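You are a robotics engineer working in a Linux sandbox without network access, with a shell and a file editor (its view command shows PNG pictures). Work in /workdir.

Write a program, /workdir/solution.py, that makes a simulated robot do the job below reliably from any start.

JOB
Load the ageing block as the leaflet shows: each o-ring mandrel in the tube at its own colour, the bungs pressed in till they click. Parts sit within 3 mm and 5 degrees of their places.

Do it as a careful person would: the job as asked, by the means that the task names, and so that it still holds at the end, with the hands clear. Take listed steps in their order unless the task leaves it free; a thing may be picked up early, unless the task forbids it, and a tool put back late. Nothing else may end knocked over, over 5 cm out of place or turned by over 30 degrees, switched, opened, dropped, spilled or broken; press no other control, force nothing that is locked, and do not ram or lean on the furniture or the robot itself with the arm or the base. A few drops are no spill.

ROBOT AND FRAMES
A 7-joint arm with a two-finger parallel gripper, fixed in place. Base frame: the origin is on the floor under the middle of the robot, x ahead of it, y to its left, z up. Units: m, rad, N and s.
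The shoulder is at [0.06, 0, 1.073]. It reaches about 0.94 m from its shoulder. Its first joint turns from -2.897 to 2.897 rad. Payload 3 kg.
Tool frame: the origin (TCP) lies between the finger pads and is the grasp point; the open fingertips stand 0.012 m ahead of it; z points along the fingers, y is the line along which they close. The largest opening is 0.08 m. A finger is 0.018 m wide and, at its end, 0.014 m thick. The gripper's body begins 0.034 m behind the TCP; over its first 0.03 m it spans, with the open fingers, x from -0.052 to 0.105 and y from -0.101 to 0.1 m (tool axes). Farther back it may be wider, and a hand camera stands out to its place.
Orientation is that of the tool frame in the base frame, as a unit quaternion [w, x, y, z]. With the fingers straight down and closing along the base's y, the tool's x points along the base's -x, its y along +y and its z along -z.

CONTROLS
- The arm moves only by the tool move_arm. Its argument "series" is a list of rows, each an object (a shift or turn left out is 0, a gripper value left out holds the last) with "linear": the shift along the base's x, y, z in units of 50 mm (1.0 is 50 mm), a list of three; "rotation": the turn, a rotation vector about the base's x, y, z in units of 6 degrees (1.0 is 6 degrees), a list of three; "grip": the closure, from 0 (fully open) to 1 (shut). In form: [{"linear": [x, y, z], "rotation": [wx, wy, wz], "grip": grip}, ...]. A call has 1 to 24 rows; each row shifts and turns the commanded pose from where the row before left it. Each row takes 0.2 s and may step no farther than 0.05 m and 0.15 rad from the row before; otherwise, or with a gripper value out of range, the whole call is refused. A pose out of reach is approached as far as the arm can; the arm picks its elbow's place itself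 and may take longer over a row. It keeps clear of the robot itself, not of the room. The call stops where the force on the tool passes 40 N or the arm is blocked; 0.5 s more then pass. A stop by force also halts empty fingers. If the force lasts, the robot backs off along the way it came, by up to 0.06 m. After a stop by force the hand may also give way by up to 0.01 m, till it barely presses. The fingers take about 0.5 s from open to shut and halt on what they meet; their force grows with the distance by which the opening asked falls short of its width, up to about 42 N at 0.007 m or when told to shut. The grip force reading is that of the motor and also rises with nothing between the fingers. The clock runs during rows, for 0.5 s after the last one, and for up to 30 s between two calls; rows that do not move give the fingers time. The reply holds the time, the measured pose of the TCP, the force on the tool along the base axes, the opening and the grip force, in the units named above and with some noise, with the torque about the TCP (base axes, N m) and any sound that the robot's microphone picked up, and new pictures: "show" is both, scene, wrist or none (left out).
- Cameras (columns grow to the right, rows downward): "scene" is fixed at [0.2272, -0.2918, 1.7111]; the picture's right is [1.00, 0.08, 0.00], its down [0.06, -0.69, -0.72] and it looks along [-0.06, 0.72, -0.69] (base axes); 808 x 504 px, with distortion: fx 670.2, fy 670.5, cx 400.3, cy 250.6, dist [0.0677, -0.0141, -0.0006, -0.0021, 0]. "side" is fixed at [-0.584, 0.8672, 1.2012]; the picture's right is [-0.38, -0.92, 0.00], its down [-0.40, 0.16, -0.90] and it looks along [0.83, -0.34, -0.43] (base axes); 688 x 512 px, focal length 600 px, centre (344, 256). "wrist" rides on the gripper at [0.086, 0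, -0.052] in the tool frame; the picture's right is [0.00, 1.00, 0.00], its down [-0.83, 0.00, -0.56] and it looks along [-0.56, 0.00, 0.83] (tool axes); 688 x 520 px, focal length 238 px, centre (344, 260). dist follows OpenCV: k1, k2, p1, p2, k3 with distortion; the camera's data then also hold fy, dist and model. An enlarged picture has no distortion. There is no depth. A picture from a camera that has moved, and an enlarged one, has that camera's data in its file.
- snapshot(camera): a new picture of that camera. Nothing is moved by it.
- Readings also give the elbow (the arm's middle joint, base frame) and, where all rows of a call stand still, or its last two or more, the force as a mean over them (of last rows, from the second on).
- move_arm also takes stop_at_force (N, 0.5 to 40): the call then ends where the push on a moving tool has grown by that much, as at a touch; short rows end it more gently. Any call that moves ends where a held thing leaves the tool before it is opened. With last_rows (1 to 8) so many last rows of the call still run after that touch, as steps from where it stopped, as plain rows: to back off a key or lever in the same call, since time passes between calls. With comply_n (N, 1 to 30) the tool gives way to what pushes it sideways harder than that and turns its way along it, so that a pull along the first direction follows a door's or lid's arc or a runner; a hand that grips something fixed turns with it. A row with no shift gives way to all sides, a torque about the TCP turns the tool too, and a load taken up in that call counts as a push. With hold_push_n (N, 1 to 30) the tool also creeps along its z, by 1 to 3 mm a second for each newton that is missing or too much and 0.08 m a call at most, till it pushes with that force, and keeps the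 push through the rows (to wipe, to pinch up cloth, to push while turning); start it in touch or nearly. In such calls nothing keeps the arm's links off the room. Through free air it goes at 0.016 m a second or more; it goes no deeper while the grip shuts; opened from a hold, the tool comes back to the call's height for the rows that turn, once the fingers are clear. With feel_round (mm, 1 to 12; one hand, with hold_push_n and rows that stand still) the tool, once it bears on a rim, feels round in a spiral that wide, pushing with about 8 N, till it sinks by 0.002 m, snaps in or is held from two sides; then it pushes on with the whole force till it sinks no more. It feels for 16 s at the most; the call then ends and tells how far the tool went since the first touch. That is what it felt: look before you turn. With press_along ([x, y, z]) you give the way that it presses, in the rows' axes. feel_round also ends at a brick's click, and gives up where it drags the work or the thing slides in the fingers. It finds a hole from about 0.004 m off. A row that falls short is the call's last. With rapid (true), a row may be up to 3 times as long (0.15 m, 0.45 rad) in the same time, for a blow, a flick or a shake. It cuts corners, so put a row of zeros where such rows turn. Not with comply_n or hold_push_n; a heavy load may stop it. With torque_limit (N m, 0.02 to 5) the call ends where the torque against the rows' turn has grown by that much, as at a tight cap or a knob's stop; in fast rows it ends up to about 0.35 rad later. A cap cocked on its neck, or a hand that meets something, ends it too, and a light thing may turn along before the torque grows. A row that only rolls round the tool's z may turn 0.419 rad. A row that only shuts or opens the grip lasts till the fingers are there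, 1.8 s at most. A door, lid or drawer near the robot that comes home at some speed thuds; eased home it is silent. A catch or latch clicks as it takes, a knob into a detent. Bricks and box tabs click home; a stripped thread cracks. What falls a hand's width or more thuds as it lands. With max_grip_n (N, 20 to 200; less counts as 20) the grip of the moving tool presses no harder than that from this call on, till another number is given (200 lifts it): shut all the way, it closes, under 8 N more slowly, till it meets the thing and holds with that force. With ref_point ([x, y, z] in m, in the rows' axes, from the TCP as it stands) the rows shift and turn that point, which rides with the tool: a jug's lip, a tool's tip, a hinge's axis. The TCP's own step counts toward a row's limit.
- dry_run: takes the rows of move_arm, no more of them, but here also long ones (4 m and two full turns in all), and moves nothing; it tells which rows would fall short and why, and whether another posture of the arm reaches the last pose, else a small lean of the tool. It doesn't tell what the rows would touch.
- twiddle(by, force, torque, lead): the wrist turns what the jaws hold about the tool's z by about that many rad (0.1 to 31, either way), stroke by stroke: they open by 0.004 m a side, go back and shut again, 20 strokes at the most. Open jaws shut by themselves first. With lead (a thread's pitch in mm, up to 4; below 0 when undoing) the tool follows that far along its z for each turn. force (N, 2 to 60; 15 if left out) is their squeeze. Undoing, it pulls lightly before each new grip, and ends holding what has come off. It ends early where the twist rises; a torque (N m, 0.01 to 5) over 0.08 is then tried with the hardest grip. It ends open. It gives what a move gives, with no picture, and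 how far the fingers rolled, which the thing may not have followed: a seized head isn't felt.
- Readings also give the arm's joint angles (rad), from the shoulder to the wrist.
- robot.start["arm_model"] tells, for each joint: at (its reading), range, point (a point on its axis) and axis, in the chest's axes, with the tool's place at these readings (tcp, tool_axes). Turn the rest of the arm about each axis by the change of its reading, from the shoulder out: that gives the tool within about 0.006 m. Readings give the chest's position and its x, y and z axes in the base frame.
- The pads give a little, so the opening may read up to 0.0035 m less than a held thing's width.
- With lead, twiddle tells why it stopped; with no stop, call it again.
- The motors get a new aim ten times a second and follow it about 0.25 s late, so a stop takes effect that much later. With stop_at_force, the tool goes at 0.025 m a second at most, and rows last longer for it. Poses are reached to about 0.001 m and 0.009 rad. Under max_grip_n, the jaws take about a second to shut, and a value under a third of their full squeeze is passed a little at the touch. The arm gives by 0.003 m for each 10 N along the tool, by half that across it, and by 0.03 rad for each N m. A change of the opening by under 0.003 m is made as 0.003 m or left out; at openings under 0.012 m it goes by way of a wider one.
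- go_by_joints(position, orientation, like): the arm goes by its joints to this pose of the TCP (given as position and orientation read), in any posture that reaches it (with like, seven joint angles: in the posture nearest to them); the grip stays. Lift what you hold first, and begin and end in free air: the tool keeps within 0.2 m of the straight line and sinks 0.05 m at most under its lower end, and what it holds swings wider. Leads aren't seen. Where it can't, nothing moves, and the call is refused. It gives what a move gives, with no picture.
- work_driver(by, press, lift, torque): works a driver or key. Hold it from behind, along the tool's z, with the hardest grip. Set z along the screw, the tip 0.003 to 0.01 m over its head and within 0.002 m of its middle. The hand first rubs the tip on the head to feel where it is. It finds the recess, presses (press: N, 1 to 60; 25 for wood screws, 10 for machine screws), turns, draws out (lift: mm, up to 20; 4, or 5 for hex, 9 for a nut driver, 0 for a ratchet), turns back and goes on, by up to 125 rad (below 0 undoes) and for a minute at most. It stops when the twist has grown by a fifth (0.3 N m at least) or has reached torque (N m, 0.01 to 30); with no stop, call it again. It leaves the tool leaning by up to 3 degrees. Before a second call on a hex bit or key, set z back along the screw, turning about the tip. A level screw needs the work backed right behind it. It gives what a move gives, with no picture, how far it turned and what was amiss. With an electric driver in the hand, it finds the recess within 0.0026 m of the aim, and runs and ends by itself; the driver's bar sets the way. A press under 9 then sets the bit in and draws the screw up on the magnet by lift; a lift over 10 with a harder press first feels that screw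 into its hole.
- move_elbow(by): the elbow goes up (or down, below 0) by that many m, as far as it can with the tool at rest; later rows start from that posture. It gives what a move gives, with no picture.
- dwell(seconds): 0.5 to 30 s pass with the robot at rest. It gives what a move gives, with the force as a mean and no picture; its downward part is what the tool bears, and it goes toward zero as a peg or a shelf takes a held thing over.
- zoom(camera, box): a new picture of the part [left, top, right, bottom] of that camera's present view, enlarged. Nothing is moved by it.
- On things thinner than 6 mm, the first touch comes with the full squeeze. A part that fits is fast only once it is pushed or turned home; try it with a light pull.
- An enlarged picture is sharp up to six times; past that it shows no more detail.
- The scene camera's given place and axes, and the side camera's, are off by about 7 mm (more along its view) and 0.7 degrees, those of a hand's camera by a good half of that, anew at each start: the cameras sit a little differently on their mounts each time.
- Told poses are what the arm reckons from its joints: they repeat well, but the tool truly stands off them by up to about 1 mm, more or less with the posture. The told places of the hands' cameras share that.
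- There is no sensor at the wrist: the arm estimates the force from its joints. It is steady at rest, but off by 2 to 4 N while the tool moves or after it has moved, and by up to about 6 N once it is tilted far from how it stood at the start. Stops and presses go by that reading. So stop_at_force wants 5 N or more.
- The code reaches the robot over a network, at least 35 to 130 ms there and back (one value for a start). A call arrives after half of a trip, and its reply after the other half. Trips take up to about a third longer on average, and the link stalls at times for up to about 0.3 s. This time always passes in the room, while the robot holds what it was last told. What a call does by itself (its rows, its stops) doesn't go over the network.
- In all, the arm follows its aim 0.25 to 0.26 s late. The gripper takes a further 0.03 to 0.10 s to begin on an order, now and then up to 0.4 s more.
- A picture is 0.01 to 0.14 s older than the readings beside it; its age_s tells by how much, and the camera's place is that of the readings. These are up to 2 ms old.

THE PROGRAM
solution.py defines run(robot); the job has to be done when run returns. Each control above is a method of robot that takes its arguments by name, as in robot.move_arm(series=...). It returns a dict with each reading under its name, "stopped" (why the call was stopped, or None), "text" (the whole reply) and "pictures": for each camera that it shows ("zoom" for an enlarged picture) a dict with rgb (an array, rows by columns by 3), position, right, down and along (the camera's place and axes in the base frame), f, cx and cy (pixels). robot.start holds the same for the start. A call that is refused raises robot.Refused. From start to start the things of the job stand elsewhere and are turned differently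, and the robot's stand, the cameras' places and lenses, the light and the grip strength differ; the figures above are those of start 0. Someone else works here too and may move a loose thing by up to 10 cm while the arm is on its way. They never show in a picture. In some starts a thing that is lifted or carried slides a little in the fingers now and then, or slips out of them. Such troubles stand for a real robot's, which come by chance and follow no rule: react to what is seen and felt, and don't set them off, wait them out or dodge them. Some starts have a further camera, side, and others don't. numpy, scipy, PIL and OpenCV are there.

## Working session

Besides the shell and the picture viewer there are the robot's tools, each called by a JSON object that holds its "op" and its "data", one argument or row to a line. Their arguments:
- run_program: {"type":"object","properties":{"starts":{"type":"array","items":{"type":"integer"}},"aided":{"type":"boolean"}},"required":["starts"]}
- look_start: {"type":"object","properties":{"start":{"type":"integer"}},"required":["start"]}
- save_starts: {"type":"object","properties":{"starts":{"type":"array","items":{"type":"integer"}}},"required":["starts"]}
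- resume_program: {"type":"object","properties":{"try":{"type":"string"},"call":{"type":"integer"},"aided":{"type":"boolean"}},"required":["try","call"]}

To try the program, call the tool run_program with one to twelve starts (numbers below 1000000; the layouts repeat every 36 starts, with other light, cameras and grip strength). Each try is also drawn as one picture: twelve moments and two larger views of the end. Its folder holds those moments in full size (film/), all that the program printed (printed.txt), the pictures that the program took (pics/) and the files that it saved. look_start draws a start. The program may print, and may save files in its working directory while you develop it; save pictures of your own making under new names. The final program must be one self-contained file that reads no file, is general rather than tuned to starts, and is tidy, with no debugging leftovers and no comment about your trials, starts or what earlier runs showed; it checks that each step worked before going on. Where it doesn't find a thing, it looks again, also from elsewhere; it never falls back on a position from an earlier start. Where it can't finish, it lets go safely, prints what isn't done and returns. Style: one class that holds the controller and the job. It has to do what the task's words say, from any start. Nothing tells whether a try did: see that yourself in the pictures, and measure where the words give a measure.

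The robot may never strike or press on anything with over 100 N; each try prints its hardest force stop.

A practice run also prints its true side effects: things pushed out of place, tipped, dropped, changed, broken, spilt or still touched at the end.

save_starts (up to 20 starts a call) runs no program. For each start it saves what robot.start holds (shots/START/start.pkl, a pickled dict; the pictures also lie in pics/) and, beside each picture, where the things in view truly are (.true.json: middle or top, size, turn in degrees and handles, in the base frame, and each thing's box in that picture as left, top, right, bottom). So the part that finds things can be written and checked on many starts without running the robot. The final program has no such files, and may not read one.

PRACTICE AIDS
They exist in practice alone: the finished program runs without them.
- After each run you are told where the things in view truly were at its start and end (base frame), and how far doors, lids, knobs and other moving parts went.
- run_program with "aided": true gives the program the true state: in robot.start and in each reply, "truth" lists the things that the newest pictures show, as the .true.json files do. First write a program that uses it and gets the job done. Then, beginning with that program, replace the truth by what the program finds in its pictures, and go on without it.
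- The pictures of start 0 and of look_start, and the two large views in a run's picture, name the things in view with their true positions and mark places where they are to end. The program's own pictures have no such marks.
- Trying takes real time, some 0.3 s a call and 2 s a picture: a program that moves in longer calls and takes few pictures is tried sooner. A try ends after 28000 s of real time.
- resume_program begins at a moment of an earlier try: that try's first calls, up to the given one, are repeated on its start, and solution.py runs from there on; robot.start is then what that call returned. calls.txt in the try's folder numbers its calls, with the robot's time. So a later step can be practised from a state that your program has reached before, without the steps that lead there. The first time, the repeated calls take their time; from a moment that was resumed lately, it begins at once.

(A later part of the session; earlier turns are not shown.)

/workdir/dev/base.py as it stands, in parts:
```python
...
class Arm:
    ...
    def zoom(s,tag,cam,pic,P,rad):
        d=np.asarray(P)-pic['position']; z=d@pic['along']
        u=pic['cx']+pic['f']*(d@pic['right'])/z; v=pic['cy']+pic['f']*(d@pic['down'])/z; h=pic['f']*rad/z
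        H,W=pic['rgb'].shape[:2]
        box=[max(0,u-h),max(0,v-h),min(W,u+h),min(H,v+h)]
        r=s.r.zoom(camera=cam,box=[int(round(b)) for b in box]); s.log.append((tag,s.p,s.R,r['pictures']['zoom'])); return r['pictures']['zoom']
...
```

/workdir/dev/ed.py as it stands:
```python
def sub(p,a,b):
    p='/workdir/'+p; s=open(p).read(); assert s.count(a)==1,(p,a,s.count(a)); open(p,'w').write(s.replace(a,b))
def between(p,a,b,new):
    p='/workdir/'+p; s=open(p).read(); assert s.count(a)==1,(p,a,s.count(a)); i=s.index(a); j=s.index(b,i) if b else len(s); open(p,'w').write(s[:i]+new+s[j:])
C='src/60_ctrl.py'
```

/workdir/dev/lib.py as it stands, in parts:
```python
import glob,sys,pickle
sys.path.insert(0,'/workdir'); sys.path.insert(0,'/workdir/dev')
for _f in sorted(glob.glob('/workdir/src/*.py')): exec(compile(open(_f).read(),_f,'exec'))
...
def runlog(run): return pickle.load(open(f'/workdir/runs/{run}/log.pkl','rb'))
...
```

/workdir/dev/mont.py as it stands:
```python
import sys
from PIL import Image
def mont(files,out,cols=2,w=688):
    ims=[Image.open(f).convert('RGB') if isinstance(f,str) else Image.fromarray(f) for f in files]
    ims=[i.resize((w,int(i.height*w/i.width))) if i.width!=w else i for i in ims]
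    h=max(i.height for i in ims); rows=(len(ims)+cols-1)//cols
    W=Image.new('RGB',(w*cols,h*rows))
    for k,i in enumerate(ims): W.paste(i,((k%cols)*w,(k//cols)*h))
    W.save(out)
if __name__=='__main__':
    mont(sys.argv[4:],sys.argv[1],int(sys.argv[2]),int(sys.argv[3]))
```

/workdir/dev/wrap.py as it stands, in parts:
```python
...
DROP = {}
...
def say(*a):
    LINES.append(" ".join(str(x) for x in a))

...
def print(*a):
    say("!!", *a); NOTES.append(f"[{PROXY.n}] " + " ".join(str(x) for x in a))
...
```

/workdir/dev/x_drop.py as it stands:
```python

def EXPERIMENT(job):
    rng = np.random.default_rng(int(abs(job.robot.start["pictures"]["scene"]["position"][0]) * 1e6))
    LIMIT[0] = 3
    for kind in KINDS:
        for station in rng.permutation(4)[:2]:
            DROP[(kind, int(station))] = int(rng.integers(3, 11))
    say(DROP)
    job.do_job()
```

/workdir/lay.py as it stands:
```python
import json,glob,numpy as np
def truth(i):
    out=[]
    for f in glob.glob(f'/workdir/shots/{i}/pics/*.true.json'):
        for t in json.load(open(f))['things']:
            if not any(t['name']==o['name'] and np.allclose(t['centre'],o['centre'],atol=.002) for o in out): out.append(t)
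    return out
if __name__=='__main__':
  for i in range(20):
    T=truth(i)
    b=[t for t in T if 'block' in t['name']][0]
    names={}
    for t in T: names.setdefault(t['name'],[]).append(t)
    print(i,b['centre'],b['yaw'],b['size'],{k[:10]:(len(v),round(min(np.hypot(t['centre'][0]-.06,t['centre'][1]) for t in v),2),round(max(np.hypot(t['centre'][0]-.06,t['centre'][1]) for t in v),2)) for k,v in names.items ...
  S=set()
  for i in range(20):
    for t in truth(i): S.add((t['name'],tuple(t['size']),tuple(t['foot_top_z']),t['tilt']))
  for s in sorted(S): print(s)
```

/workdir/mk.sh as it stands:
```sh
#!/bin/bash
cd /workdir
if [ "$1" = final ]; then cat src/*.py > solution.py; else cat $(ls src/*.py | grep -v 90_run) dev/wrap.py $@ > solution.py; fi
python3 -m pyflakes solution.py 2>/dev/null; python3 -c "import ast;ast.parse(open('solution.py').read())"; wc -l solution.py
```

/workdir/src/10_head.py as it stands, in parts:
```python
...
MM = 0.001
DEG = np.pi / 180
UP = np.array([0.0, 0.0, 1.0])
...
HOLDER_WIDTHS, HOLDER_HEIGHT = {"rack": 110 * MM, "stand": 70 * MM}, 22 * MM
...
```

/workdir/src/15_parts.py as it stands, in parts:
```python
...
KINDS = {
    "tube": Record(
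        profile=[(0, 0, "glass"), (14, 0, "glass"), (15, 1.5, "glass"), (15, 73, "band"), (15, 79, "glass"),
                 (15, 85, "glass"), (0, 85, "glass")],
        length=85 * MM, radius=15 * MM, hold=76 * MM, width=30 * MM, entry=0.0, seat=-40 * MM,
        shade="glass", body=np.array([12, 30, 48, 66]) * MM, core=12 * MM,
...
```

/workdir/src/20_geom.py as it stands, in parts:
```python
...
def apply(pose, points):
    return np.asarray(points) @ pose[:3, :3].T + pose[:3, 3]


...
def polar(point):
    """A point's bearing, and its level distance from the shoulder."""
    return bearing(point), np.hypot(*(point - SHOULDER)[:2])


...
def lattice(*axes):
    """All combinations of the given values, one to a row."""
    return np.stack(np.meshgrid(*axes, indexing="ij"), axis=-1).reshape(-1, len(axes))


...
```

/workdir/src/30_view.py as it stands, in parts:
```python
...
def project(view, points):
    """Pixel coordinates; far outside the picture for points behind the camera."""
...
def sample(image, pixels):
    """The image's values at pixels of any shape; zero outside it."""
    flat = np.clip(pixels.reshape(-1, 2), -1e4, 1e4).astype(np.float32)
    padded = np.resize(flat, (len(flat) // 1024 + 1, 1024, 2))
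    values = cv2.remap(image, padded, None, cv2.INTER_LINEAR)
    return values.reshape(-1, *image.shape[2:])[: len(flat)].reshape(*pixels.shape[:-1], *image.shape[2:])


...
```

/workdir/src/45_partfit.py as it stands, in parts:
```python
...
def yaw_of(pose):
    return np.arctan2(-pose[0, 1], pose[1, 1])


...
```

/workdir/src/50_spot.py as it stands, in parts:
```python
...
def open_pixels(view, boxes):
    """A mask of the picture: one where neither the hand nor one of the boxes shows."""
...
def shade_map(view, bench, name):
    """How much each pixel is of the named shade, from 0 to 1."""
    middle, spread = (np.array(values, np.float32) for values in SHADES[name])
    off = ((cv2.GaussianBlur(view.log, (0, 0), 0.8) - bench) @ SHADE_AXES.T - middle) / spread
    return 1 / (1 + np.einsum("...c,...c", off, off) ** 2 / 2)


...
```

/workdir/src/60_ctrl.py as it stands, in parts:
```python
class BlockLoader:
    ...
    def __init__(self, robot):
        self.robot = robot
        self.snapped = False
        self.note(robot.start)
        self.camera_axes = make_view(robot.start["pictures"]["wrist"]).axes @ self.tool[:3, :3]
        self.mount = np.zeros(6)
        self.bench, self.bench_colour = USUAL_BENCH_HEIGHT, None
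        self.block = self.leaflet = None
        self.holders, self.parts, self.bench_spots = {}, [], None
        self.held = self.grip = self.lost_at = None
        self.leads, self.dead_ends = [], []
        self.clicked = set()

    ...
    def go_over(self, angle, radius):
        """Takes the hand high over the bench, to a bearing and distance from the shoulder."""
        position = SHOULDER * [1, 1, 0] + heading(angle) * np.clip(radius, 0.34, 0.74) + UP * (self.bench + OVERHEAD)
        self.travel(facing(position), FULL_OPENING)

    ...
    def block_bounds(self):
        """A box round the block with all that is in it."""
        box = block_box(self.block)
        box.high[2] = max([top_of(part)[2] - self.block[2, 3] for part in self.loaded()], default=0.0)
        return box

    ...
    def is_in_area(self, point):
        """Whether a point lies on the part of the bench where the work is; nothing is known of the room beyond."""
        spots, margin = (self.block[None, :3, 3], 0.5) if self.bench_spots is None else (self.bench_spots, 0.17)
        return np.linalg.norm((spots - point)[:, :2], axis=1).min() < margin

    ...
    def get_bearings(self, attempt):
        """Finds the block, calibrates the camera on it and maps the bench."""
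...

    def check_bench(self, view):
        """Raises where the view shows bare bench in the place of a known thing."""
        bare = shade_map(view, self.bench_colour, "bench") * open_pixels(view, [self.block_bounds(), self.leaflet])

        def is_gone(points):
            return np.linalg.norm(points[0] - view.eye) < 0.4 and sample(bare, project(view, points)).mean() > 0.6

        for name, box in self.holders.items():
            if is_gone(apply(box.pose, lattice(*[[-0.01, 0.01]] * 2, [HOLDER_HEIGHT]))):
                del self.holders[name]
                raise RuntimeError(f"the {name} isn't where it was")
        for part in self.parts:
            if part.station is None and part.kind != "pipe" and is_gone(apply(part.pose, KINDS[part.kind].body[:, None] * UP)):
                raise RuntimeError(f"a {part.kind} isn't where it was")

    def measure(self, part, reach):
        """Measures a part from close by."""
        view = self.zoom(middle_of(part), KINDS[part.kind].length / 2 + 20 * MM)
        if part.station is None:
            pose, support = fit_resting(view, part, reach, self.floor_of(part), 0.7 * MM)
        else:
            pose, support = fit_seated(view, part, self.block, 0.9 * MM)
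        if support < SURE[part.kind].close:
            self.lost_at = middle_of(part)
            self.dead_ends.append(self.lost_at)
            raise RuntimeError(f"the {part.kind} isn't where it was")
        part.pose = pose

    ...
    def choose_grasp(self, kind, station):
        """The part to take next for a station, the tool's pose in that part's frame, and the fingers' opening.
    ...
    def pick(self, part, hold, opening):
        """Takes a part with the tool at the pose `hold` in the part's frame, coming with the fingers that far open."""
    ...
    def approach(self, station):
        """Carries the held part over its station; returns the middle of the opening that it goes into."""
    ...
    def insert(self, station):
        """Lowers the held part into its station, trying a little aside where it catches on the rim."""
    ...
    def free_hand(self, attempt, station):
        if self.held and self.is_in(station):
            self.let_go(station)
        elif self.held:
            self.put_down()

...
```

{"op": "run_program", "data": {
  "starts": [2,6],
  "aided": true
}}

```text
start 2: the program ran to its end; ended at 1212 s after 790 calls; force stops 0; side effects: none; picture: runs/019_start2/film.png
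truly, at the start (base frame, m): ageing block middle [0.452, 0.632, 0.757], turned -48.0 degrees; ageing tube middle [0.22, 0.646, 0.772], turned -65.0 degrees; ageing tube middle [0.182, 0.717, 0.772], turned -175.0 degrees; ageing tube middle [0.137, 0.667, 0.772], turned 31.0 degrees; ageing tube middle [0.309, 0.807, 0.776], turned 34.0 degrees; o-ring mandrel middle [0.593, 0.532, 0.762], turned 133.0 degrees; o-ring mandrel middle [0.419, 0.342, 0.762], turned -15.0 degrees; o-ring mandrel middle [0.548, 0.396, 0.762], turned 102.0 degrees; o-ring mandrel middle [0.47, 0.416, 0.762], turned 92.0 degrees; vent pipe middle [0.385, 0.489, 0.766], turned 24.0 degrees; vent pipe middle [0.404, 0.447, 0.766], turned 24.0 degrees; vent pipe middle [0.427, 0.507, 0.766], turned 24.0 degrees; vent pipe middle [0.446, 0.465, 0.766], turned 24.0 degrees; bored bung middle [0.363, 0.568, 0.742], turned -100.0 degrees; bored bung middle [0.322, 0.645, 0.742], turned 21.0 degrees; bored bung middle [0.335, 0.512, 0.742], turned -38.0 degrees
truly, at the end (base frame, m): ageing block middle [0.452, 0.632, 0.757], turned -48.0 degrees; ageing tube middle [0.478, 0.616, 0.787], turned 2.0 degrees; ageing tube middle [0.402, 0.701, 0.787], turned 106.0 degrees; ageing tube middle [0.44, 0.66, 0.787], turned 33.0 degrees; ageing tube middle [0.516, 0.575, 0.787], turned 68.0 degrees; o-ring mandrel middle [0.402, 0.701, 0.781], turned 40.0 degrees; o-ring mandrel middle [0.44, 0.661, 0.781], turned -5.0 degrees; o-ring mandrel middle [0.478, 0.617, 0.781], turned 110.0 degrees; o-ring mandrel middle [0.516, 0.574, 0.781], turned 84.0 degrees; vent pipe middle [0.402, 0.701, 0.856], turned 11.0 degrees; vent pipe middle [0.471, 0.5, 0.745], turned -95.0 degrees; vent pipe middle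 [0.478, 0.616, 0.856], turned 21.0 degrees; vent pipe middle [0.515, 0.575, 0.856], turned 28.0 degrees; bored bung middle [0.363, 0.568, 0.742], turned -100.0 degrees; bored bung middle [0.516, 0.575, 0.83], turned -112.0 degrees; bored bung middle [0.478, 0.616, 0.83], turned 92.0 degrees
[73] Setback: the tube was dropped for the test.
[150] Setback: the tube was dropped for the test.
[206] Setback: the mandrel was dropped for the test.
[316] Setback: the mandrel was dropped for the test.
[451] Setback: the bung was dropped for the test.
[480] Setback: the rack isn't where it was.
[508] Setback: the rack isn't where it was.
[552] Setback: the bung was dropped for the test.
[579] Setback: a bung isn't where it was.
[664] Setback: the pipe was dropped for the test.
[790] Not done: the black station, from its bung on.
loaded 14 clicked 3 calls 790 real 1083

start 6: the program ran to its end; ended at 1833 s after 1139 calls; force stops 0; side effects: none; picture: runs/019_start6/film.png
truly, at the start (base frame, m): ageing block middle [0.581, 0.424, 0.757], turned 148.0 degrees; ageing tube middle [0.264, 0.487, 0.772], turned -85.0 degrees; ageing tube middle [0.215, 0.43, 0.772], turned 13.0 degrees; ageing tube middle [0.285, 0.711, 0.772], turned 167.0 degrees; ageing tube middle [0.373, 0.648, 0.776], turned 63.0 degrees; o-ring mandrel middle [0.696, 0.248, 0.762], turned 74.0 degrees; o-ring mandrel middle [0.65, 0.207, 0.762], turned 106.0 degrees; o-ring mandrel middle [0.646, 0.104, 0.762], turned 54.0 degrees; o-ring mandrel middle [0.631, 0.012, 0.762], turned -101.0 degrees; vent pipe middle [0.51, 0.19, 0.766], turned 61.0 degrees; vent pipe middle [0.55, 0.167, 0.766], turned 61.0 degrees; vent pipe middle [0.533, 0.23, 0.766], turned 61.0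 degrees; vent pipe middle [0.573, 0.207, 0.766], turned 61.0 degrees; bored bung middle [0.318, 0.382, 0.742], turned -28.0 degrees; bored bung middle [0.436, 0.54, 0.742], turned -175.0 degrees; bored bung middle [0.427, 0.351, 0.742], turned -144.0 degrees
truly, at the end (base frame, m): ageing block middle [0.581, 0.424, 0.757], turned 148.0 degrees; ageing tube middle [0.552, 0.432, 0.787], turned -113.0 degrees; ageing tube middle [0.648, 0.37, 0.787], turned -11.0 degrees; ageing tube middle [0.6, 0.401, 0.787], turned 104.0 degrees; ageing tube middle [0.634, 0.825, 0.746], turned -151.0 degrees; o-ring mandrel middle [0.649, 0.371, 0.781], turned 99.0 degrees; o-ring mandrel middle [0.6, 0.402, 0.781], turned 121.0 degrees; o-ring mandrel middle [0.551, 0.432, 0.781], turned 110.0 degrees; o-ring mandrel middle [0.631, 0.012, 0.762], turned -101.0 degrees; vent pipe middle [0.524, 0.208, 0.759], turned -80.0 degrees; vent pipe middle [0.648, 0.371, 0.856], turned 85.0 degrees; vent pipe middle [0.552, 0.431, 0.856], turned 11.0 degrees; vent pipe middle [0.599, 0.401, 0.856], turned 95.0 degrees; bored bung middle [0.6, 0.401, 0.83], turned -76.0 degrees; bored bung middle [0.436, 0.54, 0.742], turned -175.0 degrees; bored bung middle [0.648, 0.37, 0.83], turned -101.0 degrees
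[56] Setback: the tube slipped out of the fingers.
[115] Setback: the tube was dropped for the test.
[177] Setback: the tube was dropped for the test.
[259] Setback: no tube is to be seen.
[340] Setback: no tube is to be seen.
[353] Setback: the mandrel was dropped for the test.
[466] Setback: the mandrel was dropped for the test.
[654] Setback: the bung was dropped for the test.
[776] Setback: the bung was dropped for the test.
[940] Setback: the pipe was dropped for the test.
[1033] Setback: the pipe slipped out of the fingers.
[1139] Not done: the green station, from its tube on.
loaded 12 clicked 3 calls 1139 real 1421
```

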